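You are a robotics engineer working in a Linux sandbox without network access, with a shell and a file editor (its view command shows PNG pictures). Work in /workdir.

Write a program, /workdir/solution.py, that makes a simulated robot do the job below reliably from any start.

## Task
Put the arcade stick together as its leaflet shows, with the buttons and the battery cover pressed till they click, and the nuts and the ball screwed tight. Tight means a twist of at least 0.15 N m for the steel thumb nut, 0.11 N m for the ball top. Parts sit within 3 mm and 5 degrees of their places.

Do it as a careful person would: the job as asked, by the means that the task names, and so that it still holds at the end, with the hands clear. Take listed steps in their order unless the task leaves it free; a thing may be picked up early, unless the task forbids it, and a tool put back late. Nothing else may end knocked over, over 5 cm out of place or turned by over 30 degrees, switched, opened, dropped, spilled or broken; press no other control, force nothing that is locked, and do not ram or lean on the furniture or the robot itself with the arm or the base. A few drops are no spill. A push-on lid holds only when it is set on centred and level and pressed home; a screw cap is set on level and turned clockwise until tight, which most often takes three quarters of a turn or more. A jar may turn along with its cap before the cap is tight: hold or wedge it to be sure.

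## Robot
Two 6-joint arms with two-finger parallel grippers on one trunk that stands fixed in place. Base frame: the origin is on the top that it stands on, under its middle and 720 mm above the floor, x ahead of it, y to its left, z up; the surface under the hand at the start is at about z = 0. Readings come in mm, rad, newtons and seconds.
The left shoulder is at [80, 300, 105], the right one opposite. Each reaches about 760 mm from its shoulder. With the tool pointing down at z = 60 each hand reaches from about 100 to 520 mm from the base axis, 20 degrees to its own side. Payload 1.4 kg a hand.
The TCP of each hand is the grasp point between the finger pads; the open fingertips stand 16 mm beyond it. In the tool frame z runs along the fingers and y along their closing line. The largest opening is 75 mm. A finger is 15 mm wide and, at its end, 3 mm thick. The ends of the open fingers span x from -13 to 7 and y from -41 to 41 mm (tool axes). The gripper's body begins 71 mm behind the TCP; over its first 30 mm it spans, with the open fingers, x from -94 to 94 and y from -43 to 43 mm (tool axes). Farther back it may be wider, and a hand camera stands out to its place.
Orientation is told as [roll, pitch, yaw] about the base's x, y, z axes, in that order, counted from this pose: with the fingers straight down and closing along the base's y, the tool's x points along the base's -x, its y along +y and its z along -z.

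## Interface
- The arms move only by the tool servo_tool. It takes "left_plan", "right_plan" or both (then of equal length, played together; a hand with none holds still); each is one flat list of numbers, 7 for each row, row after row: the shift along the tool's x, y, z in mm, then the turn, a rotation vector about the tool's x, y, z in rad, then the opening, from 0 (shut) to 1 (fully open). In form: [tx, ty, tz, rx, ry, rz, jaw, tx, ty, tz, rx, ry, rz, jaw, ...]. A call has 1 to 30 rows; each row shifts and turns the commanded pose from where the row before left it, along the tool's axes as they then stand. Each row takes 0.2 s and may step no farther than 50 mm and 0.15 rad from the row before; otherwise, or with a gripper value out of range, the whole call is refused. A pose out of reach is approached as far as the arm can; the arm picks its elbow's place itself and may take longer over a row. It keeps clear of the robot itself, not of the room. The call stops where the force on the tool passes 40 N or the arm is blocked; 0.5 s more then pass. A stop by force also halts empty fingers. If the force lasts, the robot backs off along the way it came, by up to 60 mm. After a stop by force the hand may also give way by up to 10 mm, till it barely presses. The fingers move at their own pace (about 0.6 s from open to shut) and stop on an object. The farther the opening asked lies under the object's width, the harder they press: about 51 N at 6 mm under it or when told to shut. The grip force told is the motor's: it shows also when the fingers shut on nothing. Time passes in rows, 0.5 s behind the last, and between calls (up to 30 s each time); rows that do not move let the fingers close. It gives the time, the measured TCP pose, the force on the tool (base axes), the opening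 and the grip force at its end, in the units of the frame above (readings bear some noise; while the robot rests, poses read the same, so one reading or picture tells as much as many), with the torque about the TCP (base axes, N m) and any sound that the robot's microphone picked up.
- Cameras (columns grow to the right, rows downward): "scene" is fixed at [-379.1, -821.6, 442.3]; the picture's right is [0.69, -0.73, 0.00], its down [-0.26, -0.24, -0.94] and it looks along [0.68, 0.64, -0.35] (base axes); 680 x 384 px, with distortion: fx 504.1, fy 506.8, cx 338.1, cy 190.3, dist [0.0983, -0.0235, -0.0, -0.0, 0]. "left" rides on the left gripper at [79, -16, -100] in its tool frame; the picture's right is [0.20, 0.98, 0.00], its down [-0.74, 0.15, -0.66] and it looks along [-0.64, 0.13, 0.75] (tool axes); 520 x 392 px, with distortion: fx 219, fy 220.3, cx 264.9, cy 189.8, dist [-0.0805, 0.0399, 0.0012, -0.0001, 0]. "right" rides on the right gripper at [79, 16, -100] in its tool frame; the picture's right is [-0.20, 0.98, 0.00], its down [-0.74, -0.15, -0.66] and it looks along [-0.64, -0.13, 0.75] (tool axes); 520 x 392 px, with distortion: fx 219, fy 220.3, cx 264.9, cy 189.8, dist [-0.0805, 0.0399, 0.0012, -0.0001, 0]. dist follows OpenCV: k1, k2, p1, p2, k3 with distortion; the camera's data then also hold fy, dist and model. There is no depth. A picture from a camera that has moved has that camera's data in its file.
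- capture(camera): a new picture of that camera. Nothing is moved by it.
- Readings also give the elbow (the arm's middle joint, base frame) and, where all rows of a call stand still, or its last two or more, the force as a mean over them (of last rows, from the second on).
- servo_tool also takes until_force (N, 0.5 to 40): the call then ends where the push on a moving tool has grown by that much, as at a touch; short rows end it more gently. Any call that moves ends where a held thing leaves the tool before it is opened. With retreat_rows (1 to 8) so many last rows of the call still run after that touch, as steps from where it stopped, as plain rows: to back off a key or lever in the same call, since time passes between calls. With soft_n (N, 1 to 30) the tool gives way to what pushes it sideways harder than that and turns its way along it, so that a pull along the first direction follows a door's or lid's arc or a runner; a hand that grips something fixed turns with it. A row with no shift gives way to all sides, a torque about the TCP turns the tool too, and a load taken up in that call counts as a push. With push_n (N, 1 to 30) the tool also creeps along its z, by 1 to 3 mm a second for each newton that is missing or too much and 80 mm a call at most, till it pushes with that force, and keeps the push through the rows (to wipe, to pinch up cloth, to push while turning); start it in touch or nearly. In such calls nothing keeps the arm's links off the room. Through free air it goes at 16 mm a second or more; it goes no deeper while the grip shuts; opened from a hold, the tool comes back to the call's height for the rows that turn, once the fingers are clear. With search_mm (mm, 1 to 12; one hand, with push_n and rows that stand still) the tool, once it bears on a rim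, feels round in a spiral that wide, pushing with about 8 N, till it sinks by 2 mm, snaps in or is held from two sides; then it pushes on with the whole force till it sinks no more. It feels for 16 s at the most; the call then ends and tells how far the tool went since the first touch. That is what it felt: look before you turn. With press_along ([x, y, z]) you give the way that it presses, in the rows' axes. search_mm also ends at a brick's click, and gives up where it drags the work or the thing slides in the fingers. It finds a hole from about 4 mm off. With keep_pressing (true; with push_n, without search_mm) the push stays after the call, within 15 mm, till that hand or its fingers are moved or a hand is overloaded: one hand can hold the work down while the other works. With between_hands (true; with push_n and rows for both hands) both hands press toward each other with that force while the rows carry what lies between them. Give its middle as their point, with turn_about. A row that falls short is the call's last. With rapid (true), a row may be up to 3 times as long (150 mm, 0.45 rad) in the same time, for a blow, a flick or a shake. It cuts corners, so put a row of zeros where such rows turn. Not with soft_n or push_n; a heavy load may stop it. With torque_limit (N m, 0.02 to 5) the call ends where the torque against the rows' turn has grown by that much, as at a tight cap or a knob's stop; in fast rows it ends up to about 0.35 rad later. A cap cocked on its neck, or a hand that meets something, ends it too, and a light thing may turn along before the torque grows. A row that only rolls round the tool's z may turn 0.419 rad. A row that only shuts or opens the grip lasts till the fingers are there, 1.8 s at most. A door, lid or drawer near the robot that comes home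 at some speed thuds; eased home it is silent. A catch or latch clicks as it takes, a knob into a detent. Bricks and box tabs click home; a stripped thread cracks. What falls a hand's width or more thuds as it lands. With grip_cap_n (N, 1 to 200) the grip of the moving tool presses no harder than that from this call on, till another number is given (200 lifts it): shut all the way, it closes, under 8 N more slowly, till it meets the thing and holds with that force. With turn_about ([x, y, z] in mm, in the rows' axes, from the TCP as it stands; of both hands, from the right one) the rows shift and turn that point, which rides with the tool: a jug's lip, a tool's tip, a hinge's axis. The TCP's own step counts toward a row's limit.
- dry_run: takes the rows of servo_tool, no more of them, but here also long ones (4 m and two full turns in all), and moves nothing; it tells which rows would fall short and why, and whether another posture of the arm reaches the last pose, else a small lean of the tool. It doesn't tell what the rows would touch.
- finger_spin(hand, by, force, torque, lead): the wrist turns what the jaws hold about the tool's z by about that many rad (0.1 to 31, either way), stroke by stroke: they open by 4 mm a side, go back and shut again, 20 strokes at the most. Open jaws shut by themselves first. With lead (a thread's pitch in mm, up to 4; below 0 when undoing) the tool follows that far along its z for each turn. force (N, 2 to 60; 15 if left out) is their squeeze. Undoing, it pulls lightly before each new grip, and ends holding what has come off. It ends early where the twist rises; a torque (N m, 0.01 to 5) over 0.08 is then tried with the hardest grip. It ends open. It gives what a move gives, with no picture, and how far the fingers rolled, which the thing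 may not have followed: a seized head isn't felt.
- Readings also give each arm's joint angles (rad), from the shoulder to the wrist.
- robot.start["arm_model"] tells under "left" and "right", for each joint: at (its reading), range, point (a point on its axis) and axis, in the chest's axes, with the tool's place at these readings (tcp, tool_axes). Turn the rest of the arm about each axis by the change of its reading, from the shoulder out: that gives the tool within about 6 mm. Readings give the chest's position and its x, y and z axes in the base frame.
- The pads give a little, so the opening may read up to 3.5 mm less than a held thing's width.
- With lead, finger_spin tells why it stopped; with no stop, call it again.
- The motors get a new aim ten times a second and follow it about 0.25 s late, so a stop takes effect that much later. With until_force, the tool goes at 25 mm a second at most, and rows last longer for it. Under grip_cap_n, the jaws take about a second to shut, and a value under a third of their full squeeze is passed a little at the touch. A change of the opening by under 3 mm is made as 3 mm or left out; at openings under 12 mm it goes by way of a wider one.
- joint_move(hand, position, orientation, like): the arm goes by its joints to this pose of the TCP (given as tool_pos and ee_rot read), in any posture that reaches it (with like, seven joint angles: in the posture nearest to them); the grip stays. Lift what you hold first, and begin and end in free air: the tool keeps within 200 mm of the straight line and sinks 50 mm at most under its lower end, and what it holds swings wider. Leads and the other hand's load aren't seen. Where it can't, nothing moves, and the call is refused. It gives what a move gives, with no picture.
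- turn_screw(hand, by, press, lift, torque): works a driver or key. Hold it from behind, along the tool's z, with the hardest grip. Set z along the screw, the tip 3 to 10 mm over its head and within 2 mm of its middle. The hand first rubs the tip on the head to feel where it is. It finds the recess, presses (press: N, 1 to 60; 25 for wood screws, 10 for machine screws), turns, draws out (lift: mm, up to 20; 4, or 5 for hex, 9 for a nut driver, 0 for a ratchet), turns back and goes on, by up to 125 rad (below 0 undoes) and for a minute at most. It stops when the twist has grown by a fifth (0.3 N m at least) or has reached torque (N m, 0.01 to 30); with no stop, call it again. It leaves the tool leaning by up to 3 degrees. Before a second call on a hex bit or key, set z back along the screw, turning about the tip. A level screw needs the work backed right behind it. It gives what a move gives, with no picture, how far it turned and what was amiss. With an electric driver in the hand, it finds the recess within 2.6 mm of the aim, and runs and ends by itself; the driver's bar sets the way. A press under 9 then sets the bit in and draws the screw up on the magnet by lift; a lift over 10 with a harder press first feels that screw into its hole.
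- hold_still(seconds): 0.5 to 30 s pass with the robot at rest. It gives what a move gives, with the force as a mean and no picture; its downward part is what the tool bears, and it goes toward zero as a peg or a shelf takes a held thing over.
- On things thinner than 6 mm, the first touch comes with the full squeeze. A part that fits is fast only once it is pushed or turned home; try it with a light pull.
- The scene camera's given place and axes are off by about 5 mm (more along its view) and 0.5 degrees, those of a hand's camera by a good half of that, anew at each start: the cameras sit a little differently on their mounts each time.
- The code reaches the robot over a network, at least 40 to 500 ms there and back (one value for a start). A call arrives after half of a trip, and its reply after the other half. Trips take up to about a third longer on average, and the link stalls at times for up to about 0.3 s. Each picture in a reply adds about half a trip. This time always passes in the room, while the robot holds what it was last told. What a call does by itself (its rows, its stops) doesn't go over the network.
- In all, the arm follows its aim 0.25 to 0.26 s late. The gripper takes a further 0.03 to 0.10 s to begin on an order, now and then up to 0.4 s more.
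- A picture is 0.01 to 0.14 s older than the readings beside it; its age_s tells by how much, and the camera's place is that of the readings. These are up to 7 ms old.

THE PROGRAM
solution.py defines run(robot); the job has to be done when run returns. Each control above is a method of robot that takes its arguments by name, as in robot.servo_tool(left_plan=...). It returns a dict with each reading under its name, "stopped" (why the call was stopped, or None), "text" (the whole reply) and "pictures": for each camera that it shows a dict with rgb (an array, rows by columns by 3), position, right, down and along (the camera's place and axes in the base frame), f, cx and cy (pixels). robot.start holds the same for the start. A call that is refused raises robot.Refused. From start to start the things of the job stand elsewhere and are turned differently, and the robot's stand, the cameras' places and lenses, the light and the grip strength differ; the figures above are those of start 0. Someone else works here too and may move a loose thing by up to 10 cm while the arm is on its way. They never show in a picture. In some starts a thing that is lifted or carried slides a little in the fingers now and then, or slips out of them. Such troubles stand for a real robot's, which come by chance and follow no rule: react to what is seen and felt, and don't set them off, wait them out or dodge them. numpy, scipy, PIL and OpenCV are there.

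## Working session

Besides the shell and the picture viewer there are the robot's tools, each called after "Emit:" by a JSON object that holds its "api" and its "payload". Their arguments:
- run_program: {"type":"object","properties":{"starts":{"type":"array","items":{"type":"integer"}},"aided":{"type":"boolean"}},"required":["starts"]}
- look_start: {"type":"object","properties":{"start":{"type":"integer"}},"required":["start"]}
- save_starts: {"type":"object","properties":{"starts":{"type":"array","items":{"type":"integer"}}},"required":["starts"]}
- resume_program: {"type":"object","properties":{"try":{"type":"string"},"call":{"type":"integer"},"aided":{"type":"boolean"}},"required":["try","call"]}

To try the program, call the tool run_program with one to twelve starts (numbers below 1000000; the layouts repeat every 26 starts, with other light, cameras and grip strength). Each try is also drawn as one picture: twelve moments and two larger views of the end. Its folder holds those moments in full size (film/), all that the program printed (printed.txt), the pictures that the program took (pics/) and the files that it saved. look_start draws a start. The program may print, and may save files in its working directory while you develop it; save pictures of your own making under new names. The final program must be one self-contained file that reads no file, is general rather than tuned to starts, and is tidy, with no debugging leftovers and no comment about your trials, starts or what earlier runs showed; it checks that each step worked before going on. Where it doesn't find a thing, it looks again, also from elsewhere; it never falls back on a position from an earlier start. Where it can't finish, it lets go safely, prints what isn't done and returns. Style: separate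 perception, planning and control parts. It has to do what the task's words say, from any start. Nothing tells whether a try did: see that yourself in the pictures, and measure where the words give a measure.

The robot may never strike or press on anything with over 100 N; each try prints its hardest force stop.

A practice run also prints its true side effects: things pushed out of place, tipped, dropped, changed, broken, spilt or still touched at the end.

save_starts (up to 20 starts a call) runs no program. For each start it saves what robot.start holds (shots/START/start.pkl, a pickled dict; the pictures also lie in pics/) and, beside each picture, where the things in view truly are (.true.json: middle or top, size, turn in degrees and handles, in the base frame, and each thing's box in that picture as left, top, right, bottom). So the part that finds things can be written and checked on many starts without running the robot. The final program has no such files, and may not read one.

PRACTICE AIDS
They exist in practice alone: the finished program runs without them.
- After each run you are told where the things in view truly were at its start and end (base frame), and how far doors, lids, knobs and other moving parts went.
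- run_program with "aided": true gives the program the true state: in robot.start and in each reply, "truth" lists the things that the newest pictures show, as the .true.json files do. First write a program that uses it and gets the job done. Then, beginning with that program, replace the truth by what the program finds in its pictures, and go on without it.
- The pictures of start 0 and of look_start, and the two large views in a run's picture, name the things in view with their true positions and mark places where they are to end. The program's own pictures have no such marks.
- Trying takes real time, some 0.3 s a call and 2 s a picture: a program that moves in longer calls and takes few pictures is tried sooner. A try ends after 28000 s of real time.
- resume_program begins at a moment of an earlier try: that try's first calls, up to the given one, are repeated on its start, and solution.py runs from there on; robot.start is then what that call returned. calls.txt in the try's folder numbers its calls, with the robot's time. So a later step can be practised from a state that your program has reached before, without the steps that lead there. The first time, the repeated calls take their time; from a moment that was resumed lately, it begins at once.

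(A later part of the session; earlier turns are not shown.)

```bash
cd /workdir; sed -n 912,975p runs/041_start7/debug.txt | cut -c1-220; cat dev/rp.py; cat dev/fl.py
```

```text
    #915 t1332 n2 tcp [166.3  42.6  24.8] y72 F [ 0.  -1.4 -0.3] Mz 0.0 w 35.1 g 0.0  
  settled 1.0 -0.5
    #917 t1334 n2 tcp [165.6  44.2  16.2] y72 F [0.  0.  0.7] Mz -0.01 w 35.1 g 0.0  
    #919 t1336 n1 tcp [166.8  43.7  16. ] y72 F [0.4 1.  1.6] Mz -0.04 w 35.1 g 0.0  
    #921 t1338 n1 tcp [166.2  43.8  15.2] y72 F [0.8 0.5 0.9] Mz -0.01 w 35.1 g 0.1  
  settled 0.8 0.4
    #923 t1340 n1 tcp [166.5  43.7  15. ] y72 F [-0.1  0.5  0.5] Mz -0.01 w 21.4 g 38.4 {'grip_cap_n': 40.0} 
  shot #925
  grasped [ 0.35  0.08 14.99] axis [-0.1 -0.1] 0.86
    #926 t1343 n3 tcp [165.1  42.6  24.8] y72 F [ 0.5 -0.5 -2.3] Mz 0.01 w 21.4 g 38.4  
    #928 t1348 n17 tcp [ 238.4 -127.9  149.3] y-6 F [ 0.7 -0.7  0.2] Mz 0.02 w 21.4 g 38.1 part [-0.2 -0.9 88.3]  
  shot #930
  case [ 0.2   0.09  0.02  0.02  0.01 -0.03] places 1
  held same
    #931 t1351 n4 tcp [ 240.  -127.4   90.1] y-6 F [-0.1 -0.6  0.8] Mz 0.03 w 21.4 g 38.2 part [-0.8  0.7 29.1]  
  shot #933
  case [-0.1  -0.26 -0.19  0.02  0.07 -0.02] places 1
  held same
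    #934 t1353 n1 tcp [ 238.6 -128.3   83.5] y-6 F [0.8 1.2 0.5] Mz 0.01 w 21.4 g 37.9 part [ 0.4 -0.8 22.5]  
  settled 0.8 -0.4
    #936 t1356 n3 tcp [ 238.5 -128.    72.3] y-6 F [-0.3 -0.6  0.2] Mz 0.0 w 21.4 g 38.5 part [ 0.  -0.8 11.3]  
  feel_in True
CHECKPOINT ck_11s call 936
    #937 t1357 n2 tcp [ 238.8 -129.    71.5] y-6 F [0.  0.8 1.1] Mz -0.03 w 21.4 g 38.1 part [ 1.  -0.4 10.5]  
    #938 t1358 n1 tcp [ 237.9 -128.1   71.9] y-6 F [-0.2  0.6 -0.4] Mz 0.04 w 21.4 g 37.7  
    #939 t1359 n1 tcp [ 238.4 -128.4   72. ] y-6 F [ 0.5 -0.2  0.1] Mz -0.01 w 29.6 g 0.0  
  stroke 119
    #940 t1365 n28 tcp [ 237.9 -127.1   90.3] y162 F [-0.2  1.4  1. ] Mz -0.03 w 29.6 g 0.2  
    #942 t1367 n1 tcp [ 237.1 -128.4   84.7] y163 F [-1.6 -1.8  0.2] Mz 0.01 w 29.6 g 0.1  
  settled 1.3 0.4
    #944 t1369 n1 tcp [ 237.2 -127.9   70.1] y163 F [ 0.1 -0.9  0.8] Mz 0.01 w 29.6 g 0.0  
    #947 t1372 n1 tcp [ 237.8 -128.    67.6] y163 F [-0.2 -0.6  0.3] Mz -0.01 w 29.6 g 0.0  
  settled 0.7 -0.8
    #949 t1375 n1 tcp [ 237.5 -127.3   67.9] y163 F [-0.4 -1.   0.7] Mz 0.01 w 21.8 g 24.6 {'grip_cap_n': 25.0} 
    #950 t1378 n16 tcp [ 239.3 -127.8   67.6] y44 F [-0.4 -0.6 -0.3] Mz 0.01 w 21.8 g 24.4 {'torque_limit': 0.12} 
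    #951 t1379 n1 tcp [ 239.9 -127.6   67.8] y44 F [ 0.1  0.6 -0.4] Mz 0.04 w 21.8 g 24.5  
    #952 t1380 n1 tcp [ 239.9 -127.7   67.9] y44 F [ 0.5 -0.3 -0.3] Mz -0.04 w 30.0 g 0.1  
    #953 t1384 n17 tcp [ 237.4 -128.5   71.6] y163 F [-0.7  0.  -0.6] Mz -0.04 w 30.0 g 0.1  
    #955 t1386 n1 tcp [ 239.6 -127.8   68.5] y163 F [-1.9 -0.9  0.4] Mz -0.04 w 30.0 g 0.1  
  settled 1.3 -0.2
    #957 t1389 n1 tcp [ 239.2 -128.    67.2] y163 F [-2.  -0.9  3.4] Mz 0.01 w 20.7 g 22.2 {'grip_cap_n': 25.0} 
    #958 t1393 n16 tcp [ 239.6 -127.6   67.8] y44 F [-1.6 -0.1 -0.3] Mz 0.03 w 20.7 g 22.0 {'torque_limit': 0.12} 
    #959 t1394 n1 tcp [ 239.5 -127.8   67.8] y44 F [-1.5 -0.7  1.2] Mz -0.03 w 20.7 g 22.4  
    #960 t1395 n1 tcp [ 240.  -127.9   68.2] y44 F [ 0.9  1.1 -0.7] Mz 0.01 w 28.5 g 0.0  
    #961 t1399 n17 tcp [ 238.8 -128.1   70.7] y163 F [0.9 0.8 0.6] Mz -0.06 w 28.5 g 0.1  
    #964 t1402 n1 tcp [ 239.3 -127.7   69. ] y163 F [ 0.6 -0.5  1. ] Mz -0.01 w 28.5 g 0.0  
  settled 1.1 0.3
    #966 t1404 n1 tcp [ 239.1 -127.4   67.3] y163 F [-0.9 -1.3  2.8] Mz 0.0 w 21.8 g 25.0 {'grip_cap_n': 25.0} 
    #967 t1408 n16 tcp [ 239.  -128.3   67.1] y45 F [ 0.5 -0.4 -0.5] Mz 0.05 w 21.8 g 24.3 {'torque_limit': 0.12} 
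    #968 t1409 n1 tcp [ 239.2 -128.2   67.3] y45 F [-0.5 -0.2 -0.1] Mz -0.02 w 21.8 g 25.0  
    #969 t1410 n1 tcp [ 239.3 -128.4   67.2] y45 F [-0.3 -0.6 -0.1] Mz -0.01 w 29.6 g 0.1  
    #970 t1414 n17 tcp [ 238.3 -128.3   70.1] y163 F [ 1.2  1.6 -0.6] Mz -0.02 w 29.6 g 0.2  
    #972 t1416 n1 tcp [ 238.5 -127.3   68.3] y163 F [ 0.1  0.9 -1.5] Mz -0.04 w 29.6 g 0.1  
  settled 0.8 -0.3
    #974 t1419 n1 tcp [ 237.9 -127.1   67.8] y163 F [1.1 1.1 2. ] Mz -0.02 w 21.8 g 23.0 {'grip_cap_n': 25.0} 
    #975 t1424 n17 tcp [ 239.8 -128.    68. ] y44 F [-0.8  0.3  1.1] Mz 0.05 w 21.8 g 22.5 {'torque_limit': 0.12} 
    #976 t1425 n1 tcp [ 240.1 -128.1   68.1] y44 F [1.2 0.9 0.6] Mz -0.01 w 21.8 g 22.6  
    #977 t1426 n1 tcp [ 240.  -127.7   68. ] y44 F [-0.1  0.6 -0.2] Mz 0.0 w 29.6 g 0.1  
    #978 t1430 n17 tcp [ 237.6 -127.8   69.7] y163 F [1.1 1.9 0.8] Mz -0.01 w 29.6 g 0.0  
    #980 t1432 n1 tcp [ 239.  -129.1   68.6] y163 F [-0.4  0.   1.1] Mz 0.02 w 29.6 g 0.0  
  settled 1.3 -0.2
    #982 t1434 n1 tcp [ 239.1 -129.    67.9] y163 F [-0.5  0.8  0. ] Mz 0.02 w 20.7 g 22.9 {'grip_cap_n': 25.0} 
    #983 t1439 n16 tcp [ 239.4 -128.2   68.1] y44 F [-0.6  0.   0.3] Mz 0.03 w 20.7 g 23.4 {'torque_limit': 0.12} 
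    #984 t1440 n1 tcp [ 239.2 -127.4   68.2] y44 F [ 1.   0.8 -0.1] Mz -0.03 w 20.7 g 23.2  
"""replay helpers"""
from dbg import *
import dbg
dbg.F[0]=open('/dev/null','w')
KN={st.kind.name:st.kind for st in LEAFLET}
def rd(run): return glob.glob(f'/workdir/runs/{run}')[0]
def shots(run): return pickle.load(open(rd(run)+'/shots.pkl','rb'))
def pic(run,n):
    N=[s['n'] for s in shots(run)];P=sorted((f[:-4] for f in glob.glob(f'{rd(run)}/pics/*_right.png')),key=lambda f:int(os.path.basename(f).split('_')[0]))
    f=P[len(P)-len(N)+N.index(n)];d=json.load(open(f+'.json'));d['rgb']=cv2.imread(f+'.png')[:,:,::-1].copy();return Picture(d)
def get(run,n,prev=True):
    S=shots(run);i=[s['n'] for s in S].index(n);s=S[i]
    j,_=load_ck(f"{rd(run)}/ck_{s['step']}.pkl");dbg.A[0]=j
    if len(s['values'])==len(j.calibration.values): j.calibration.values=s['values']
    return j,Shot(pic(run,n),Stance(**s['stance']),s['held'] and Thing(KN[s['held'][0]],s['held'][1],.85)),s
def draw(sh,items,scale=2,box=(0,0,520,392)): return overlay(sh.picture,items,box,scale)
import sys,glob,re
for f in sorted(glob.glob(f'/workdir/runs/{sys.argv[1]}*/debug.txt')):
    print('#####',f.split('/')[-2]);skip=False;kind=''
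    for l in open(f):
        l=l.rstrip()
        if l.startswith('==='): head=l;kind=l
        if 'TRUTH' in l:
            T=[t for t in eval(l[l.index('['):]) if 'case' not in t[0] and (t[0].split()[0] in kind or 'nut' in t[0]) and ('cover' in t[0])==('cover' in kind)]
            if T and not skip: print('    truth',*[(t[1],t[4]) for t in T])
            skip=bool(T) and 'scene' in l
        elif re.search('FALL|TROUBLE|GAVEUP|Error|Traceback|ck_r',l): print(l[:170])
```

```bash
cd /workdir; awk '/=== 1 battery cover/{f=1} /=== 2 white/{f=0} f' runs/041_start6/debug.txt | grep -v "may_pass False" | grep -v " n1 tcp \[ 19[78]" | cut -c1-420 | sed -n 14,60p
```

```text
  TROUBLE the hand finds no way to a place
  may_pass True #393 r 92 0
  DRAG [ 112. -378.] [ 49.5 -49.5] roll -23 tilt 16
    #394 t498 n20 tcp [ 113.4 -378.6   41.4] y-80 F [ 0.  -1.9  0.4] Mz -0.03 w 0.0 g 29.3  
  shot #396
  stock 15 / 15 battery cover d [-0.8  0.5];
    #397 t501 n26 tcp [ 111.9 -378.1   34.5] y-80 F [-0.4  0.6  0.5] Mz 0.01 w 0.0 g 28.8  ["right hand out of reach, approached as far as the arm can: row 3 (row 3: the arm would meet the robot's body; short by 4.0 mm and 0.0 rad)"]
  TROUBLE the arm was stopped (out of reach)
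    #398 t502 n1 tcp [ 132.5 -376.3   37.3] y-82 F [7.4 1.  4.2] Mz 0.09 w 49.6 g 0.0  
    #413 t505 n1 tcp [ 134.7 -376.4   37.7] y-83 F [8.4 0.4 4.7] Mz 0.06 w 54.5 g 0.0  
    #415 t506 n1 tcp [ 133.  -376.9   37.2] y-83 F [5.2 0.8 3.9] Mz -0.01 w 50.0 g 0.0  
    #417 t508 n1 tcp [ 134.7 -376.6   37.3] y-83 F [7.5 0.7 5.3] Mz 0.04 w 54.0 g 0.1  
    #421 t509 n1 tcp [ 133.3 -377.    37. ] y-83 F [6. 1. 2.] Mz -0.05 w 49.4 g 0.1  
    #423 t510 n1 tcp [ 134.8 -376.9   37.1] y-83 F [8.5 0.1 4.2] Mz 0.04 w 54.3 g 0.0  
    #441 t514 n1 tcp [ 133.4 -377.4   36.8] y-83 F [5.7 0.5 1.6] Mz -0.06 w 49.8 g 0.3  
    #443 t515 n1 tcp [ 134.9 -376.9   37. ] y-83 F [8.4 0.3 4. ] Mz -0.01 w 54.0 g 0.2  
    #449 t517 n1 tcp [ 143.9 -376.7   39.8] y-84 F [12.6  0.3  5.7] Mz 0.09 w 73.5 g 0.0  
    #451 t518 n1 tcp [ 135.  -378.9   37.1] y-83 F [6.8 0.2 2.3] Mz -0.03 w 54.3 g 0.1  
    #454 t519 n1 tcp [ 143.3 -378.2   39.6] y-83 F [12.5 -0.1  7.2] Mz 0.14 w 73.7 g 0.0  
    #456 t521 n1 tcp [ 139.1 -379.4   38. ] y-83 F [ 9.8 -1.4  3.4] Mz 0.06 w 64.0 g 0.1  
    #459 t522 n1 tcp [ 132.7 -379.7   35.9] y-82 F [ 6.8 -0.5  2.9] Mz -0.03 w 50.0 g 0.0  
    #461 t524 n1 tcp [ 137.9 -379.1   36.9] y-83 F [10.2 -0.5  5.1] Mz 0.15 w 62.9 g 0.0  
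    #465 t525 n1 tcp [ 143.3 -379.2   38.7] y-83 F [11.4  0.1  5.7] Mz 0.1 w 73.5 g 0.1  
    #467 t526 n1 tcp [ 134.4 -380.9   35.9] y-82 F [7.1 0.8 2.3] Mz -0.01 w 54.3 g 0.1  
    #469 t528 n1 tcp [ 137.9 -380.3   36.7] y-83 F [10.9 -0.5  5.4] Mz 0.16 w 63.3 g 0.1  
    #480 t530 n1 tcp [ 134.4 -381.1   35.7] y-82 F [ 6.7 -0.7  2.5] Mz 0.05 w 54.1 g 0.0  
    #482 t531 n1 tcp [ 137.9 -380.4   36.5] y-83 F [10.6 -1.2  4.8] Mz 0.18 w 63.1 g 0.0  
    #491 t533 n1 tcp [ 134.4 -381.9   35.6] y-82 F [7.2 0.5 1.7] Mz -0.01 w 54.5 g 0.1  
    #493 t534 n1 tcp [ 137.5 -381.3   36.2] y-83 F [ 8.7 -1.1  4.5] Mz 0.09 w 62.5 g 0.1  
    #498 t536 n1 tcp [ 142.3 -381.3   37.6] y-83 F [12.  -0.8  5.1] Mz 0.15 w 73.3 g 0.0  
    #500 t537 n1 tcp [ 138.  -382.4   36.4] y-83 F [ 7.6 -0.5  3.9] Mz -0.04 w 62.9 g 0.0  
    #502 t538 n1 tcp [ 142.3 -382.1   37.3] y-83 F [11.2 -1.2  5.3] Mz 0.09 w 73.7 g 0.1  
    #504 t539 n1 tcp [ 137.5 -383.    35.8] y-83 F [7.6 0.4 2.6] Mz -0.02 w 62.1 g 0.1  
    #507 t541 n1 tcp [ 133.1 -384.1   34.8] y-82 F [5.4 0.5 2.1] Mz -0.06 w 54.7 g 0.0  
    #509 t542 n1 tcp [ 141.2 -383.6   36.7] y-83 F [11.8 -1.5  7.4] Mz 0.19 w 73.3 g 0.0  
    #511 t543 n1 tcp [ 138.  -384.5   35.8] y-82 F [8.9 0.8 2.6] Mz 0.06 w 65.7 g 0.1  
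    #513 t544 n1 tcp [ 141.5 -384.5   36.6] y-83 F [11.1 -1.5  4.1] Mz 0.13 w 73.5 g 0.0  
  TROUBLE the hand finds no way to a place
    #517 t548 n1 tcp [ 115.1 -382.9   30.5] y-80 F [ 0.4 -0.3 -0.4] Mz -0.03 w 0.4 g 0.0  
  may_pass True #545 r 92 0
  DRAG [ 111. -377.] [ 49.5 -49.5] roll -23 tilt 16
    #546 t556 n15 tcp [ 112.4 -381.7   38.5] y-80 F [-0.4 -0.9  2. ] Mz -0.01 w 0.4 g 0.1  
  shot #549
  stock 15 / 15 battery cover d [-0.2  0.1];
    #550 t560 n25 tcp [ 112.5 -382.3   28.7] y-80 F [-0.6 -0.3  2.3] Mz 0.03 w 0.4 g 0.1  ["right hand out of reach, approached as far as the arm can: row 3 (row 3: the arm would meet the robot's body; short by 5.0 mm and 0.0 rad)"]
  TROUBLE the arm was stopped (out of reach)
    #551 t562 n1 tcp [ 131.3 -382.4   31. ] y-82 F [ 6.8 -1.9  4.8] Mz 0.15 w 49.0 g 0.1  
```

```bash
cd /workdir; grep -c "out of reach, approached" runs/03[6-9]*/debug.txt runs/04*/debug.txt | grep -v ":0"; grep -h "out of reach, approached" runs/03[6-9]*/debug.txt runs/04*/debug.txt | cut -c1-260 | head -40
```

```text
runs/036_start17/debug.txt:4
runs/040_start17/debug.txt:31
runs/041_start6/debug.txt:2
    #378 t483 n9 tcp [ 243.5 -246.    90.4] y26 F [11.5 -2.  13. ] Mz -0.16 w 24.0 g 39.1  ["right hand out of reach, approached as far as the arm can: row 2 (row 2: the arm would meet the robot's body; short by 3.0 mm and 0.017 rad)"]
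    #397 t487 n12 tcp [ 159.6 -257.8  109. ] y25 F [-0.3 -1.1  1. ] Mz 0.09 w 24.0 g 38.8  ['right hand out of reach, approached as far as the arm can: row 1 (row 1: joint 4 at its end (1 is at the shoulder); short by 4.0 mm and 0.0 rad)']
    #400 t488 n15 tcp [ 152.3 -255.7  112.5] y25 F [1.  1.3 0.7] Mz -0.01 w 24.0 g 38.8  ['right hand out of reach, approached as far as the arm can: row 1 (row 1: joint 4 at its end (1 is at the shoulder); short by 14.0 mm and 0.087 rad)']
    #401 t491 n19 tcp [ 144.6 -256.   146.9] y26 F [ 0.3 -0.7 -2. ] Mz 0.01 w 24.0 g 38.8  ['right hand out of reach, approached as far as the arm can: row 5 (row 5: joint 4 at its end (1 is at the shoulder); short by 4.0 mm and 0.017 rad)']
    #497 t727 n21 tcp [-24.7  50.9 144.3] y-6 F [-0.3  0.1  0.3] Mz 0.04 w 0.0 g 28.9  ["right hand out of reach, approached as far as the arm can: row 20 (row 20: the arm would meet the robot's body; short by 4.0 mm and 0.0 rad)"]
    #500 t730 n12 tcp [-28.5  42.7 153. ] y7 F [ 1.2 -2.3 -0.4] Mz -0.01 w 0.0 g 29.5  ["right hand out of reach, approached as far as the arm can: row 4 (row 4: the arm would meet the robot's body; short by 2.0 mm and 0.052 rad)"]
    #503 t732 n19 tcp [-29.6  39.1 151.8] y15 F [ 0.3 -2.4 -0.2] Mz 0.03 w 0.0 g 28.9  ["right hand out of reach, approached as far as the arm can: row 4 (row 4: the arm would meet the robot's body; short by 5.0 mm and 0.14 rad)"]
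    #506 t734 n27 tcp [-29.7  39.2 151.9] y15 F [ 0.5 -3.  -0.2] Mz 0.0 w 0.0 g 29.2  ["right hand out of reach, approached as far as the arm can: row 2 (row 2: the arm would meet the robot's body; short by 3.0 mm and 0.07 rad)"]
    #509 t744 n10 tcp [-13.6  38.3 149. ] y17 F [-0.4  2.9  1. ] Mz -0.04 w 0.0 g 29.4  ["right hand out of reach, approached as far as the arm can: row 2 (row 2: the arm would meet the robot's body; short by 17.0 mm and 0.017 rad)"]
    #512 t747 n13 tcp [-13.4  38.4 148.9] y17 F [0.2 1.4 0.6] Mz 0.01 w 0.0 g 29.2  ["right hand out of reach, approached as far as the arm can: row 2 (row 2: the arm would meet the robot's body; short by 14.0 mm and 0.07 rad)"]
    #515 t750 n11 tcp [-13.2  38.4 149. ] y17 F [-0.8  1.   0.2] Mz -0.02 w 0.0 g 29.3  ["right hand out of reach, approached as far as the arm can: row 2 (row 2: the arm would meet the robot's body; short by 36.0 mm and 0.14 rad)"]
    #518 t753 n12 tcp [-12.7  38.3 149. ] y17 F [-0.6  1.5  0.2] Mz -0.03 w 0.0 g 29.4  ["right hand out of reach, approached as far as the arm can: row 2 (row 2: the arm would meet the robot's body; short by 38.0 mm and 0.017 rad)"]
    #521 t756 n15 tcp [-12.5  38.2 148.9] y17 F [0.1 0.4 0.4] Mz -0.02 w 0.0 g 29.0  ["right hand out of reach, approached as far as the arm can: row 2 (row 2: the arm would meet the robot's body; short by 44.0 mm and 0.017 rad)"]
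    #524 t760 n24 tcp [-12.3  38.  149.1] y17 F [-0.6  1.7  0.5] Mz -0.01 w 0.0 g 29.4  ["right hand out of reach, approached as far as the arm can: row 2 (row 2: the arm would meet the robot's body; short by 42.0 mm and 0.087 rad)"]
    #527 t763 n16 tcp [-12.2  38.  149.2] y17 F [0.  1.8 0.4] Mz -0.04 w 0.0 g 29.6  ["right hand out of reach, approached as far as the arm can: row 2 (row 2: the arm would meet the robot's body; short by 38.0 mm and 0.017 rad)"]
    #530 t766 n21 tcp [-12.3  38.  149.5] y17 F [-0.4  2.7  1.4] Mz -0.02 w 0.0 g 28.7  ["right hand out of reach, approached as far as the arm can: row 2 (row 2: the arm would meet the robot's body; short by 42.0 mm and 0.017 rad)"]
    #533 t770 n20 tcp [-12.3  37.9 149.3] y17 F [-0.7  1.3  0.7] Mz 0.0 w 0.0 g 29.5  ["right hand out of reach, approached as far as the arm can: row 2 (row 2: the arm would meet the robot's body; short by 40.0 mm and 0.087 rad)"]
    #536 t774 n21 tcp [-12.   37.9 149.4] y17 F [0.  2.  0.5] Mz -0.04 w 0.0 g 29.5  ["right hand out of reach, approached as far as the arm can: row 2 (row 2: the arm would meet the robot's body; short by 40.0 mm and 0.035 rad)"]
    #541 t778 n9 tcp [-12.   37.7 149.5] y17 F [0.1 1.8 1.7] Mz -0.03 w 0.0 g 29.3  ["right hand out of reach, approached as far as the arm can: row 2 (row 2: the arm would meet the robot's body; short by 40.0 mm and 0.017 rad)"]
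    #544 t780 n13 tcp [-11.9  37.6 149.4] y17 F [-0.5  2.4  1. ] Mz 0.0 w 0.0 g 29.2  ["right hand out of reach, approached as far as the arm can: row 2 (row 2: the arm would meet the robot's body; short by 14.0 mm and 0.07 rad)"]
    #547 t782 n11 tcp [-11.9  37.6 149.3] y17 F [0.1 2.  1.3] Mz -0.03 w 0.0 g 29.1  ["right hand out of reach, approached as far as the arm can: row 2 (row 2: the arm would meet the robot's body; short by 36.0 mm and 0.14 rad)"]
    #550 t784 n12 tcp [-11.8  37.6 149.3] y17 F [-0.4  1.7 -0.6] Mz -0.02 w 0.0 g 29.3  ["right hand out of reach, approached as far as the arm can: row 2 (row 2: the arm would meet the robot's body; short by 36.0 mm and 0.017 rad)"]
    #553 t786 n15 tcp [-11.6  37.6 149.3] y17 F [-0.4  1.   0.1] Mz -0.06 w 0.0 g 29.4  ["right hand out of reach, approached as far as the arm can: row 2 (row 2: the arm would meet the robot's body; short by 43.0 mm and 0.017 rad)"]
    #556 t788 n24 tcp [-11.6  37.6 149.3] y17 F [0.1 2.4 0.8] Mz 0.0 w 0.0 g 29.2  ["right hand out of reach, approached as far as the arm can: row 2 (row 2: the arm would meet the robot's body; short by 41.0 mm and 0.087 rad)"]
    #559 t791 n16 tcp [-11.9  37.5 149.4] y17 F [-0.8  1.8  1.7] Mz -0.01 w 0.0 g 29.3  ["right hand out of reach, approached as far as the arm can: row 2 (row 2: the arm would meet the robot's body; short by 39.0 mm and 0.017 rad)"]
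    #562 t793 n21 tcp [-11.7  36.4 148. ] y17 F [-0.1  1.7  0.7] Mz -0.01 w 0.0 g 29.7  ["right hand out of reach, approached as far as the arm can: row 2 (row 2: the arm would meet the robot's body; short by 42.0 mm and 0.017 rad)"]
    #565 t795 n20 tcp [-11.7  36.3 147.9] y17 F [-0.1  1.3  0.7] Mz 0.0 w 0.0 g 29.0  ["right hand out of reach, approached as far as the arm can: row 2 (row 2: the arm would meet the robot's body; short by 42.0 mm and 0.087 rad)"]
    #568 t797 n21 tcp [-11.6  36.2 147.9] y17 F [-0.6  2.3  0.8] Mz 0.0 w 0.0 g 29.2  ["right hand out of reach, approached as far as the arm can: row 2 (row 2: the arm would meet the robot's body; short by 39.0 mm and 0.035 rad)"]
    #574 t807 n12 tcp [-25.8  38.5 150.7] y25 F [ 0.4 -1.7  0. ] Mz -0.02 w 0.0 g 29.6  ["right hand out of reach, approached as far as the arm can: row 7 (row 7: the arm would meet the robot's body; short by 4.0 mm and 0.14 rad)"]
    #577 t809 n17 tcp [-25.9  38.6 150.7] y25 F [-0.3 -2.  -0.8] Mz -0.01 w 0.0 g 29.0  ["right hand out of reach, approached as far as the arm can: row 2 (row 2: the arm would meet the robot's body; short by 3.0 mm and 0.07 rad)"]
    #580 t811 n26 tcp [-27.5  39.4 150.4] y25 F [ 0.8 -1.  -0.7] Mz -0.06 w 0.0 g 28.9  ["right hand out of reach, approached as far as the arm can: row 2 (row 2: the arm would meet the robot's body; short by 5.0 mm and 0.07 rad)"]
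    #583 t820 n7 tcp [-27.8  39.6 150.6] y25 F [-0.8 -2.1  0.1] Mz 0.0 w 0.0 g 29.5  ["right hand out of reach, approached as far as the arm can: row 2 (row 2: the arm would meet the robot's body; short by 12.0 mm and 0.07 rad)"]
    #586 t823 n7 tcp [-27.8  39.7 150.7] y25 F [ 0.1 -1.5 -0.7] Mz -0.03 w 0.0 g 29.6  ["right hand out of reach, approached as far as the arm can: row 2 (row 2: the arm would meet the robot's body; short by 26.0 mm and 0.14 rad)"]
    #589 t825 n17 tcp [-27.9  39.7 150.7] y26 F [ 0.4 -1.2 -1.1] Mz 0.0 w 0.0 g 29.0  ["right hand out of reach, approached as far as the arm can: row 2 (row 2: the arm would meet the robot's body; short by 7.0 mm and 0.07 rad)"]
    #592 t827 n26 tcp [-27.9  39.7 150.7] y26 F [ 0.8 -1.2 -0.2] Mz -0.02 w 0.0 g 29.4  ["right hand out of reach, approached as far as the arm can: row 2 (row 2: the arm would meet the robot's body; short by 6.0 mm and 0.07 rad)"]
    #397 t501 n26 tcp [ 111.9 -378.1   34.5] y-80 F [-0.4  0.6  0.5] Mz 0.01 w 0.0 g 28.8  ["right hand out of reach, approached as far as the arm can: row 3 (row 3: the arm would meet the robot's body; short by 4.0 mm and 0.0 rad)"]
    #550 t560 n25 tcp [ 112.5 -382.3   28.7] y-80 F [-0.6 -0.3  2.3] Mz 0.03 w 0.4 g 0.1  ["right hand out of reach, approached as far as the arm can: row 3 (row 3: the arm would meet the robot's body; short by 5.0 mm and 0.0 rad)"]
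```

```bash
cd /workdir/dev; python fl.py 041 | grep -v "FALL seen" | cut -c1-150 | awk '/start0$/{f=1} /start1/{f=0} /start3$/{f=1} /start4|start5|start6/{f=0} f' | head -150
```

```text
##### 041_start0
  TROUBLE practice: 3 white button slipped
    truth ([446.0, -458.0, 14.0], 80) ([311.0, -260.0, 45.0], 0)
CHECKPOINT ck_r1 call 210
  FALL traces [[456, -464, 0], [552, 13, 0]] 2
  FALL near [ 456. -464.    0.] views 4 -> [ 441.6 -460.3   14.3] tilt 79 s 0.91 #253
  FALL waist lean 0 rel 79 roll 47 open 42
  FALL put [ 431.3 -488.7    0. ] yaw -60.1 tilt 0.0
    truth ([438.0, -496.0, 14.0], 80) ([311.0, -260.0, 45.0], 0)
  FALL near [ 431. -489.    0.] views 4 -> [ 433.1 -498.1   14.1] tilt 77 s 0.94 #291
  FALL waist lean 0 rel 77 roll -37 open 42
  FALL put [ 408.3 -535.4    0. ] yaw 1.1 tilt 0.0
    truth ([421.0, -541.0, 13.0], 80) ([311.0, -260.0, 45.0], 0)
  FALL near [ 408. -535.    0.] views 4 -> [ 416.  -543.1   14.4] tilt 79 s 0.93 #330
  FALL waist lean 10 rel 89 roll 24 open 42
  FALL put [ 406.1 -535.3    0. ] yaw 0.1 tilt 0.0
    truth ([419.0, -534.0, 14.0], 80) ([311.0, -260.0, 45.0], 0)
  FALL near [ 406. -535.    0.] views 4 -> [ 414.5 -535.3   14.6] tilt 78 s 0.94 #365
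  FALL waist lean 10 rel 88 roll 28 open 42
  TROUBLE the white button slipped out of the fingers
    truth ([433.0, -539.0, 15.0], 121) ([311.0, -260.0, 45.0], 0)
CHECKPOINT ck_r2 call 383
  FALL traces [[447, -545, 0], [549, 19, 0], [597, -440, 0], [297, -257, 46]] 4
  FALL near [ 447. -545.    0.] views 4 -> [ 428.1 -535.    16.1] tilt 119 s 0.88 #428
  FALL waist lean 10 rel 129 roll 17 open 42
  FALL put [ 408.1 -534.4    0. ] yaw 2.7 tilt 0.0
    truth ([412.0, -532.0, 14.0], 80) ([311.0, -260.0, 45.0], 0)
  FALL near [ 408. -534.    0.] views 4 -> [ 406.7 -533.7   14.5] tilt 78 s 0.94 #462
  FALL waist lean 0 rel 78 roll 34 open 42
  FALL put [ 407.7 -535.5    0. ] yaw -0.2 tilt 0.0
    truth ([422.0, -534.0, 14.0], 80) ([311.0, -260.0, 45.0], 0)
  FALL near [ 408. -536.    0.] views 4 -> [ 417.4 -535.    14.4] tilt 79 s 0.95 #492
  FALL waist lean 10 rel 89 roll 33 open 42
  FALL put [ 407.3 -535.5    0. ] yaw 1.6 tilt 0.0
    truth ([420.0, -533.0, 14.0], 80) ([311.0, -260.0, 45.0], 0)
  FALL near [ 407. -536.    0.] views 4 -> [ 415.3 -534.5   14.2] tilt 79 s 0.92 #523
  FALL waist lean 0 rel 79 roll 38 open 42
  FALL put [ 407.7 -536.4    0. ] yaw 0.4 tilt 0.0
    truth ([423.0, -536.0, 14.0], 80) ([311.0, -260.0, 45.0], 0)
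  FALL near [ 408. -536.    0.] views 4 -> [ 418.  -537.4   14.2] tilt 79 s 0.93 #559
  FALL waist lean 10 rel 89 roll 33 open 42
  FALL put [ 407.8 -537.3    0. ] yaw 0.2 tilt 0.0
    truth ([421.0, -534.0, 14.0], 80) ([311.0, -260.0, 45.0], 0)
  FALL near [ 408. -537.    0.] views 4 -> [ 416.6 -536.1   14.1] tilt 78 s 0.90 #589
  FALL waist lean 0 rel 78 roll 38 open 42
  FALL put [ 408.2 -536.3    0. ] yaw -0.2 tilt 0.0
    truth ([423.0, -535.0, 14.0], 80) ([311.0, -260.0, 45.0], 0)
  FALL near [ 408. -536.    0.] views 4 -> [ 418.4 -536.3   14.8] tilt 79 s 0.94 #630
  TROUBLE the white button could not be stood up
  GAVEUP recover the white button could not be stood up
  TROUBLE practice: 6 red button slipped
    truth ([297.0, -305.0, 60.0], 0)
CHECKPOINT ck_r3 call 734
  FALL traces [[294, -308, 46], [252, -206, 46]] 2
  FALL near [ 294. -308.   46.] views 4 -> [ 292.  -307.    60.2] tilt 3 s 0.95 #776
  FALL RECOVERED red button
  TROUBLE practice: 7 purple button slipped
    truth ([464.0, -415.0, 14.0], 0)
CHECKPOINT ck_r4 call 836
  FALL traces [[468, -422, 0], [201, -323, 46]] 2
  FALL near [ 468. -422.    0.] views 4 -> [ 459.  -416.2   13.8] tilt 1 s 0.96 #880
  FALL RECOVERED purple button
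  TROUBLE practice: 8 orange button slipped
    truth ([461.0, -350.0, 16.0], 80)
CHECKPOINT ck_r5 call 944
  FALL traces [[459, -359, 0], [210, -266, 46]] 2
  FALL near [ 459. -359.    0.] views 4 -> [ 456.9 -351.3   17. ] tilt 80 s 0.89 #987
  FALL waist lean 40 rel 40 roll 53 open 48
  FALL put [ 429.8 -408.2    0. ] yaw 60.3 tilt 0.0
    truth ([436.0, -399.0, 14.0], 0)
  FALL near [ 430. -408.    0.] views 4 -> [ 431.2 -400.6   13.1] tilt 3 s 0.91 #1018
  FALL RECOVERED orange button
  TROUBLE practice: 9 blue button slipped
    truth ([223.0, -417.0, 17.0], 118)
CHECKPOINT ck_r6 call 1071
  FALL traces [[231, -422, 0], [165, -209, 46], [201, -209, 46]] 3
  FALL near [ 231. -422.    0.] views 4 -> [ 218.1 -418.8   17.8] tilt 118 s 0.82 #1114
  FALL waist lean 30 rel 88 roll 16 open 48
  FALL put [ 218.9 -448.     0. ] yaw 0.8 tilt 0.0
    truth ([233.0, -440.0, 16.0], 80)
  FALL near [ 219. -448.    0.] views 4 -> [ 227.2 -441.8   16.7] tilt 80 s 0.87 #1148
  FALL waist lean 30 rel 50 roll 44 open 48
  FALL put [ 292.7 -462.5    0. ] yaw -0.3 tilt 0.0
    truth ([298.0, -460.0, 14.0], 0)
  FALL near [ 293. -462.    0.] views 4 -> [ 293.9 -461.1   14.4] tilt 1 s 0.97 #1181
  FALL RECOVERED blue button
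##### 041_start3
  TROUBLE practice: 0 battery pack slipped
    truth ([319.0, -393.0, 15.0], 90)
CHECKPOINT ck_r1 call 86
  FALL traces [[330, -395, 0]] 1
  FALL near [ 330. -395.    0.] views 4 -> [ 325.1 -389.7   15.3] tilt 89 s 0.87 #130
  FALL waist lean 10 rel 80 roll -16 open 71
  FALL put [ 359.  -561.6    0. ] yaw 57.0 tilt 0.0
    truth ([372.0, -576.0, 15.0], 90)
  FALL near [ 359. -562.    0.] views 4 -> [ 379.6 -572.    15.6] tilt 89 s 0.93 #162
  FALL waist lean 10 rel 99 roll 10 open 69
  FALL put [ 364.3 -561.     0. ] yaw 58.2 tilt 0.0
    truth ([370.0, -571.0, 15.0], 90)
  FALL near [ 364. -561.    0.] views 4 -> [ 377.6 -566.4   16.5] tilt 177 s 0.89 #195
  FALL waist lean 30 rel 147 roll 10 open 68
  FALL put [ 170.3 -537.6    0. ] yaw -61.5 tilt 0.0
    truth ([167.0, -537.0, 17.0], 180)
  FALL near [ 170. -538.    0.] views 4 -> [ 174.8 -533.3   14. ] tilt 179 s 0.97 #225
  FALL waist lean 40 rel 141 roll -85 open 69
  FALL put [ 171.7 -540.1    0. ] yaw -179.2 tilt 0.0
    truth ([165.0, -540.0, 15.0], 90)
  FALL near [ 172. -540.    0.] views 4 -> [ 172.6 -536.9   14.7] tilt 90 s 0.88 #255
  FALL waist lean 10 rel 100 roll -25 open 69
  FALL put [ 169.3 -539.1    0. ] yaw 1.3 tilt 0.0
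    truth ([160.0, -547.0, 15.0], 90)
  FALL near [ 169. -539.    0.] views 4 -> [ 166.9 -544.6   15.1] tilt 91 s 0.89 #292
  FALL waist lean 20 rel 111 roll -24 open 69
  TROUBLE the battery pack slipped out of the fingers
    truth ([160.0, -566.0, 15.0], 90)
CHECKPOINT ck_r2 call 304
  FALL traces [[165, -578, 0]] 1
  FALL near [ 165. -578.    0.] views 4 -> [ 167.6 -562.9   15.5] tilt 91 s 0.88 #347
  FALL waist lean 30 rel 121 roll -22 open 71
  TROUBLE the battery pack slipped out of the fingers
    truth ([219.0, -595.0, 15.0], 90)
CHECKPOINT ck_r3 call 361
  FALL traces [] 0
  TROUBLE the battery pack is not in sight
  GAVEUP recover the battery pack is not in sight
  TROUBLE practice: 10 joystick unit slipped
    truth ([447.0, -148.0, 38.0], 0)
CHECKPOINT ck_r4 call 791
  FALL traces [[468, -101, 0], [465, -170, 0], [246, -278, 46], [315, -308, 46], [321, -266, 46], [567, -188, 0], [252, -236, 46], [630, -434, 0]] 11
  FALL near [ 468. -101.    0.] views 4 -> [ 455.5 -126.7   37.9] tilt 0 s 0.47 #833
  FALL near [ 465. -170.    0.] views 4 -> [ 452.  -143.7   37.6] tilt 0 s 0.86 #846
  FALL RECOVERED joystick unit
```

```bash
cd /workdir/dev; python fl.py 041 | grep -v "FALL seen" | python -c "
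import sys,re
blk=[];out=[]
def flush():
    if blk and not any('RECOVERED' in l for l in blk): out.append('\n'.join(l[:140] for l in blk[:9]+blk[-1:]))
for l in sys.stdin:
    l=l.rstrip()
    if l.startswith('#####'): flush();blk=[];out.append(l);continue
    if 'practice' in l: flush();blk=[]
    if 'CHECKPOINT' in l: continue
    blk.append(l)
flush();print('\n'.join(out))" | head -190
```

```text
##### 041_start0
  TROUBLE practice: 3 white button slipped
    truth ([446.0, -458.0, 14.0], 80) ([311.0, -260.0, 45.0], 0)
  FALL traces [[456, -464, 0], [552, 13, 0]] 2
  FALL near [ 456. -464.    0.] views 4 -> [ 441.6 -460.3   14.3] tilt 79 s 0.91 #253
  FALL waist lean 0 rel 79 roll 47 open 42
  FALL put [ 431.3 -488.7    0. ] yaw -60.1 tilt 0.0
    truth ([438.0, -496.0, 14.0], 80) ([311.0, -260.0, 45.0], 0)
  FALL near [ 431. -489.    0.] views 4 -> [ 433.1 -498.1   14.1] tilt 77 s 0.94 #291
  FALL waist lean 0 rel 77 roll -37 open 42
  GAVEUP recover the white button could not be stood up
##### 041_start10
  TROUBLE practice: 2 white button slipped
    truth ([331.0, -518.0, 14.0], 0) ([465.0, -303.0, 14.0], 180)
  FALL traces [] 0
  TROUBLE the white button is not in sight
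  GAVEUP recover the white button is not in sight
  GAVEUP recover the white button is not in sight
  TROUBLE practice: 5 yellow button slipped
    truth ([539.0, -578.0, 16.0], 80)
  FALL traces [[558, -587, 0]] 1
  FALL near [ 558. -587.    0.] views 4 -> [ 546.8 -581.5   16.5] tilt 81 s 0.93 #443
  TROUBLE the hand finds no way to a place
  GAVEUP recover the hand finds no way to a place
  GAVEUP recover the hand finds no way to a place
  TROUBLE practice: 11 thumb nut slipped
    truth ([238.0, -273.0, 11.0], 90) ([362.0, 31.0, 5.0], 0)
  FALL traces [[315, -113, 46], [363, -110, 46], [249, -269, 0], [396, -305, 46], [402, 157, 0], [543, -143, 0]] 6
  FALL near [ 315. -113.   46.] views 4 -> [ 292.9 -126.3   55.2] tilt 146 s 0.37 #766
  FALL near [ 363. -110.   46.] views 4 -> [ 382.8 -107.9   57.2] tilt 136 s 0.25 #779
  FALL near [ 249. -269.    0.] views 4 -> [ 251.2 -273.4   12.3] tilt 106 s 0.64 #793
  FALL near [ 396. -305.   46.] views 4 -> [ 416.2 -318.6   56.4] tilt 85 s 0.42 #806
  FALL near [402. 157.   0.] views 4 -> [381.6 141.1  16.7] tilt 123 s 0.56 #818
  TROUBLE the thumb nut is not in sight
  GAVEUP recover the thumb nut is not in sight
##### 041_start12
  FALL put [ 143.3 -487.6    0. ] yaw 59.9 tilt 0.0
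    truth ([136.0, -488.0, 17.0], 0)
    truth ([136.0, -488.0, 17.0], 0)
  TROUBLE practice: 15 ball top slipped
    truth ([523.0, 66.0, 16.0], 135)
  FALL traces [[261, -203, 46]] 1
  FALL near [ 261. -203.   46.] views 4 -> [ 274.8 -205.8   59.8] tilt 88 s 0.46 #1299
  TROUBLE the ball top is not in sight
  GAVEUP recover the ball top is not in sight
  GAVEUP recover the ball top is not in sight
##### 041_start13
  TROUBLE practice: 1 battery cover slipped
    truth ([114.0, -255.0, 20.0], 113)
  FALL traces [[396, -143, 46], [378, -206, 46], [258, -248, 46], [315, -239, 46], [297, -281, 46], [366, -278, 46], [252, -161, 46], [108, 
  FALL near [ 396. -143.   46.] views 4 -> [ 369.5 -132.5   51.5] tilt 3 s 0.19 #158
  FALL near [ 378. -206.   46.] views 4 -> [ 391.4 -187.3   51.2] tilt 5 s 0.26 #171
  FALL near [ 258. -248.   46.] views 4 -> [ 272.  -226.8   50.7] tilt 6 s 0.34 #183
  FALL near [ 315. -239.   46.] views 4 -> [ 287.6 -242.6   52.5] tilt 2 s 0.27 #195
  FALL near [ 297. -281.   46.] views 4 -> [ 301.8 -254.2   64.2] tilt 78 s 0.21 #208
  TROUBLE the battery cover is not in sight
  GAVEUP recover the battery cover is not in sight
  TROUBLE practice: 15 ball top slipped
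  FALL traces [[324, -161, 46]] 1
  FALL near [ 324. -161.   46.] views 4 -> [ 335.6 -163.    59.3] tilt 89 s 0.53 #1527
  TROUBLE the ball top is not in sight
  GAVEUP recover the ball top is not in sight
  GAVEUP recover the ball top is not in sight
##### 041_start2
  FALL put [ 121.  -103.6    0. ] yaw 179.7 tilt 0.0
    truth ([130.0, -103.0, 7.0], 0)
    truth ([130.0, -103.0, 7.0], 0)
  TROUBLE practice: 1 battery cover slipped
    truth ([221.0, -116.0, 53.0], 0)
  FALL traces [[189, -101, 0], [342, -152, 46], [315, -218, 46], [189, -257, 46], [246, -281, 46], [195, -221, 46], [252, -239, 46], [246, -
  FALL near [ 189. -101.    0.] views 4 -> [ 199.6 -125.2   30.9] tilt 72 s 0.60 #232
  FALL near [ 342. -152.   46.] views 4 -> [ 322.3 -133.7   51. ] tilt 3 s 0.21 #245
  FALL near [ 315. -218.   46.] views 4 -> [ 331.5 -194.    50.6] tilt 2 s 0.24 #258
  FALL near [ 189. -257.   46.] views 4 -> [ 191.4 -226.9   62.7] tilt 87 s 0.31 #271
  FALL near [ 246. -281.   46.] views 4 -> [ 247.  -252.4   52. ] tilt 1 s 0.25 #284
  TROUBLE the battery cover is not in sight
  GAVEUP recover the battery cover is not in sight
  TROUBLE practice: 10 joystick unit slipped
    truth ([286.0, -119.0, 75.0], 78)
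  FALL traces [[186, -104, 0], [342, -152, 46], [309, -110, 46], [267, -68, 46], [327, -236, 46], [300, 28, 0], [435, -152, 0]] 7
  FALL near [ 186. -104.    0.] views 4 -> [205.2 -98.8  54.1] tilt 105 s 0.21 #642
  FALL near [ 342. -152.   46.] views 4 -> [ 328.  -131.1   71.1] tilt 90 s 0.39 #655
  FALL near [ 309. -110.   46.] views 4 -> [ 279.8 -115.8   73.1] tilt 88 s 0.61 #667
  FALL near [267. -68.  46.] views 4 -> [279.1 -89.6  69.7] tilt 105 s 0.47 #679
  FALL near [ 327. -236.   46.] views 4 -> [ 323.9 -249.4   99.3] tilt 104 s 0.24 #692
  TROUBLE the joystick unit is not in sight
  TROUBLE no joystick
##### 041_start3
  TROUBLE practice: 0 battery pack slipped
    truth ([319.0, -393.0, 15.0], 90)
  FALL traces [[330, -395, 0]] 1
  FALL near [ 330. -395.    0.] views 4 -> [ 325.1 -389.7   15.3] tilt 89 s 0.87 #130
  FALL waist lean 10 rel 80 roll -16 open 71
  FALL put [ 359.  -561.6    0. ] yaw 57.0 tilt 0.0
    truth ([372.0, -576.0, 15.0], 90)
  FALL near [ 359. -562.    0.] views 4 -> [ 379.6 -572.    15.6] tilt 89 s 0.93 #162
  FALL waist lean 10 rel 99 roll 10 open 69
  GAVEUP recover the battery pack is not in sight
##### 041_start5
  TROUBLE practice: 2 white button slipped
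    truth ([327.0, -415.0, 14.0], 0) ([371.0, -534.0, 14.0], 0)
  FALL traces [[321, 169, 0], [555, 19, 0], [588, -440, 0], [261, -452, 0]] 4
  FALL near [321. 169.   0.] views 4 -> [327.6 141.6  21.5] tilt 47 s 0.40 #204
  FALL near [555.  19.   0.] views 4 -> [562.6  -4.3  20.6] tilt 33 s 0.35 #216
  FALL near [ 261. -452.    0.] views 4 -> [ 268.3 -428.2   14.2] tilt 13 s 0.51 #229
  TROUBLE the white button is not in sight
  GAVEUP recover the white button is not in sight
  GAVEUP recover the white button is not in sight
  TROUBLE practice: 3 white button slipped
    truth ([327.0, -415.0, 14.0], 0) ([200.0, -309.0, 37.0], 173)
  FALL traces [[555, 19, 0], [588, -440, 0]] 2
  FALL near [555.  19.   0.] views 4 -> [561.6  -2.1  19.3] tilt 43 s 0.29 #298
  TROUBLE the white button is not in sight
  GAVEUP recover the white button is not in sight
  GAVEUP recover the white button is not in sight
  TROUBLE practice: 4 green button slipped
    truth ([503.0, -433.0, 17.0], 93)
  FALL traces [[513, -452, 0]] 1
  FALL near [ 513. -452.    0.] views 4 -> [ 505.3 -434.    16.4] tilt 94 s 0.83 #376
  TROUBLE the hand finds no way to a place
  GAVEUP recover the hand finds no way to a place
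  GAVEUP recover the hand finds no way to a place
  TROUBLE practice: 8 orange button slipped
    truth ([230.0, -129.0, 38.0], 80)
  FALL traces [[231, -137, 46]] 1
  FALL near [ 231. -137.   46.] views 4 -> [ 231.3 -154.5   62.4] tilt 105 s 0.50 #1406
  TROUBLE the orange button is not in sight
  GAVEUP recover the orange button is not in sight
  GAVEUP recover the orange button is not in sight
##### 041_start6
  TROUBLE practice: 8 orange button slipped
    truth ([133.0, -104.0, 16.0], 80)
  FALL traces [[129, -110, 0], [210, -257, 46]] 2
  FALL near [ 129. -110.    0.] views 4 -> [ 134.9 -105.3   16.3] tilt 81 s 0.90 #1839
  FALL waist lean 20 rel 61 roll 16 open 48
  TROUBLE the arm was stopped (something is in the way)
  GAVEUP recover the arm was stopped (something is in the way)
  GAVEUP recover the arm was stopped (something is in the way)
##### 041_start7
##### 041_start9
  TROUBLE practice: 2 white button slipped
    truth ([292.0, -527.0, 14.0], 0) ([335.0, -284.0, 60.0], 0)
  FALL traces [[357, -299, 0]] 1
  FALL near [ 357. -299.    0.] views 4 -> [ 329.  -305.    17.5] tilt 30 s 0.00 #220
  TROUBLE the white button is not in sight
  GAVEUP recover the white button is not in sight
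  GAVEUP recover the white button is not in sight
```

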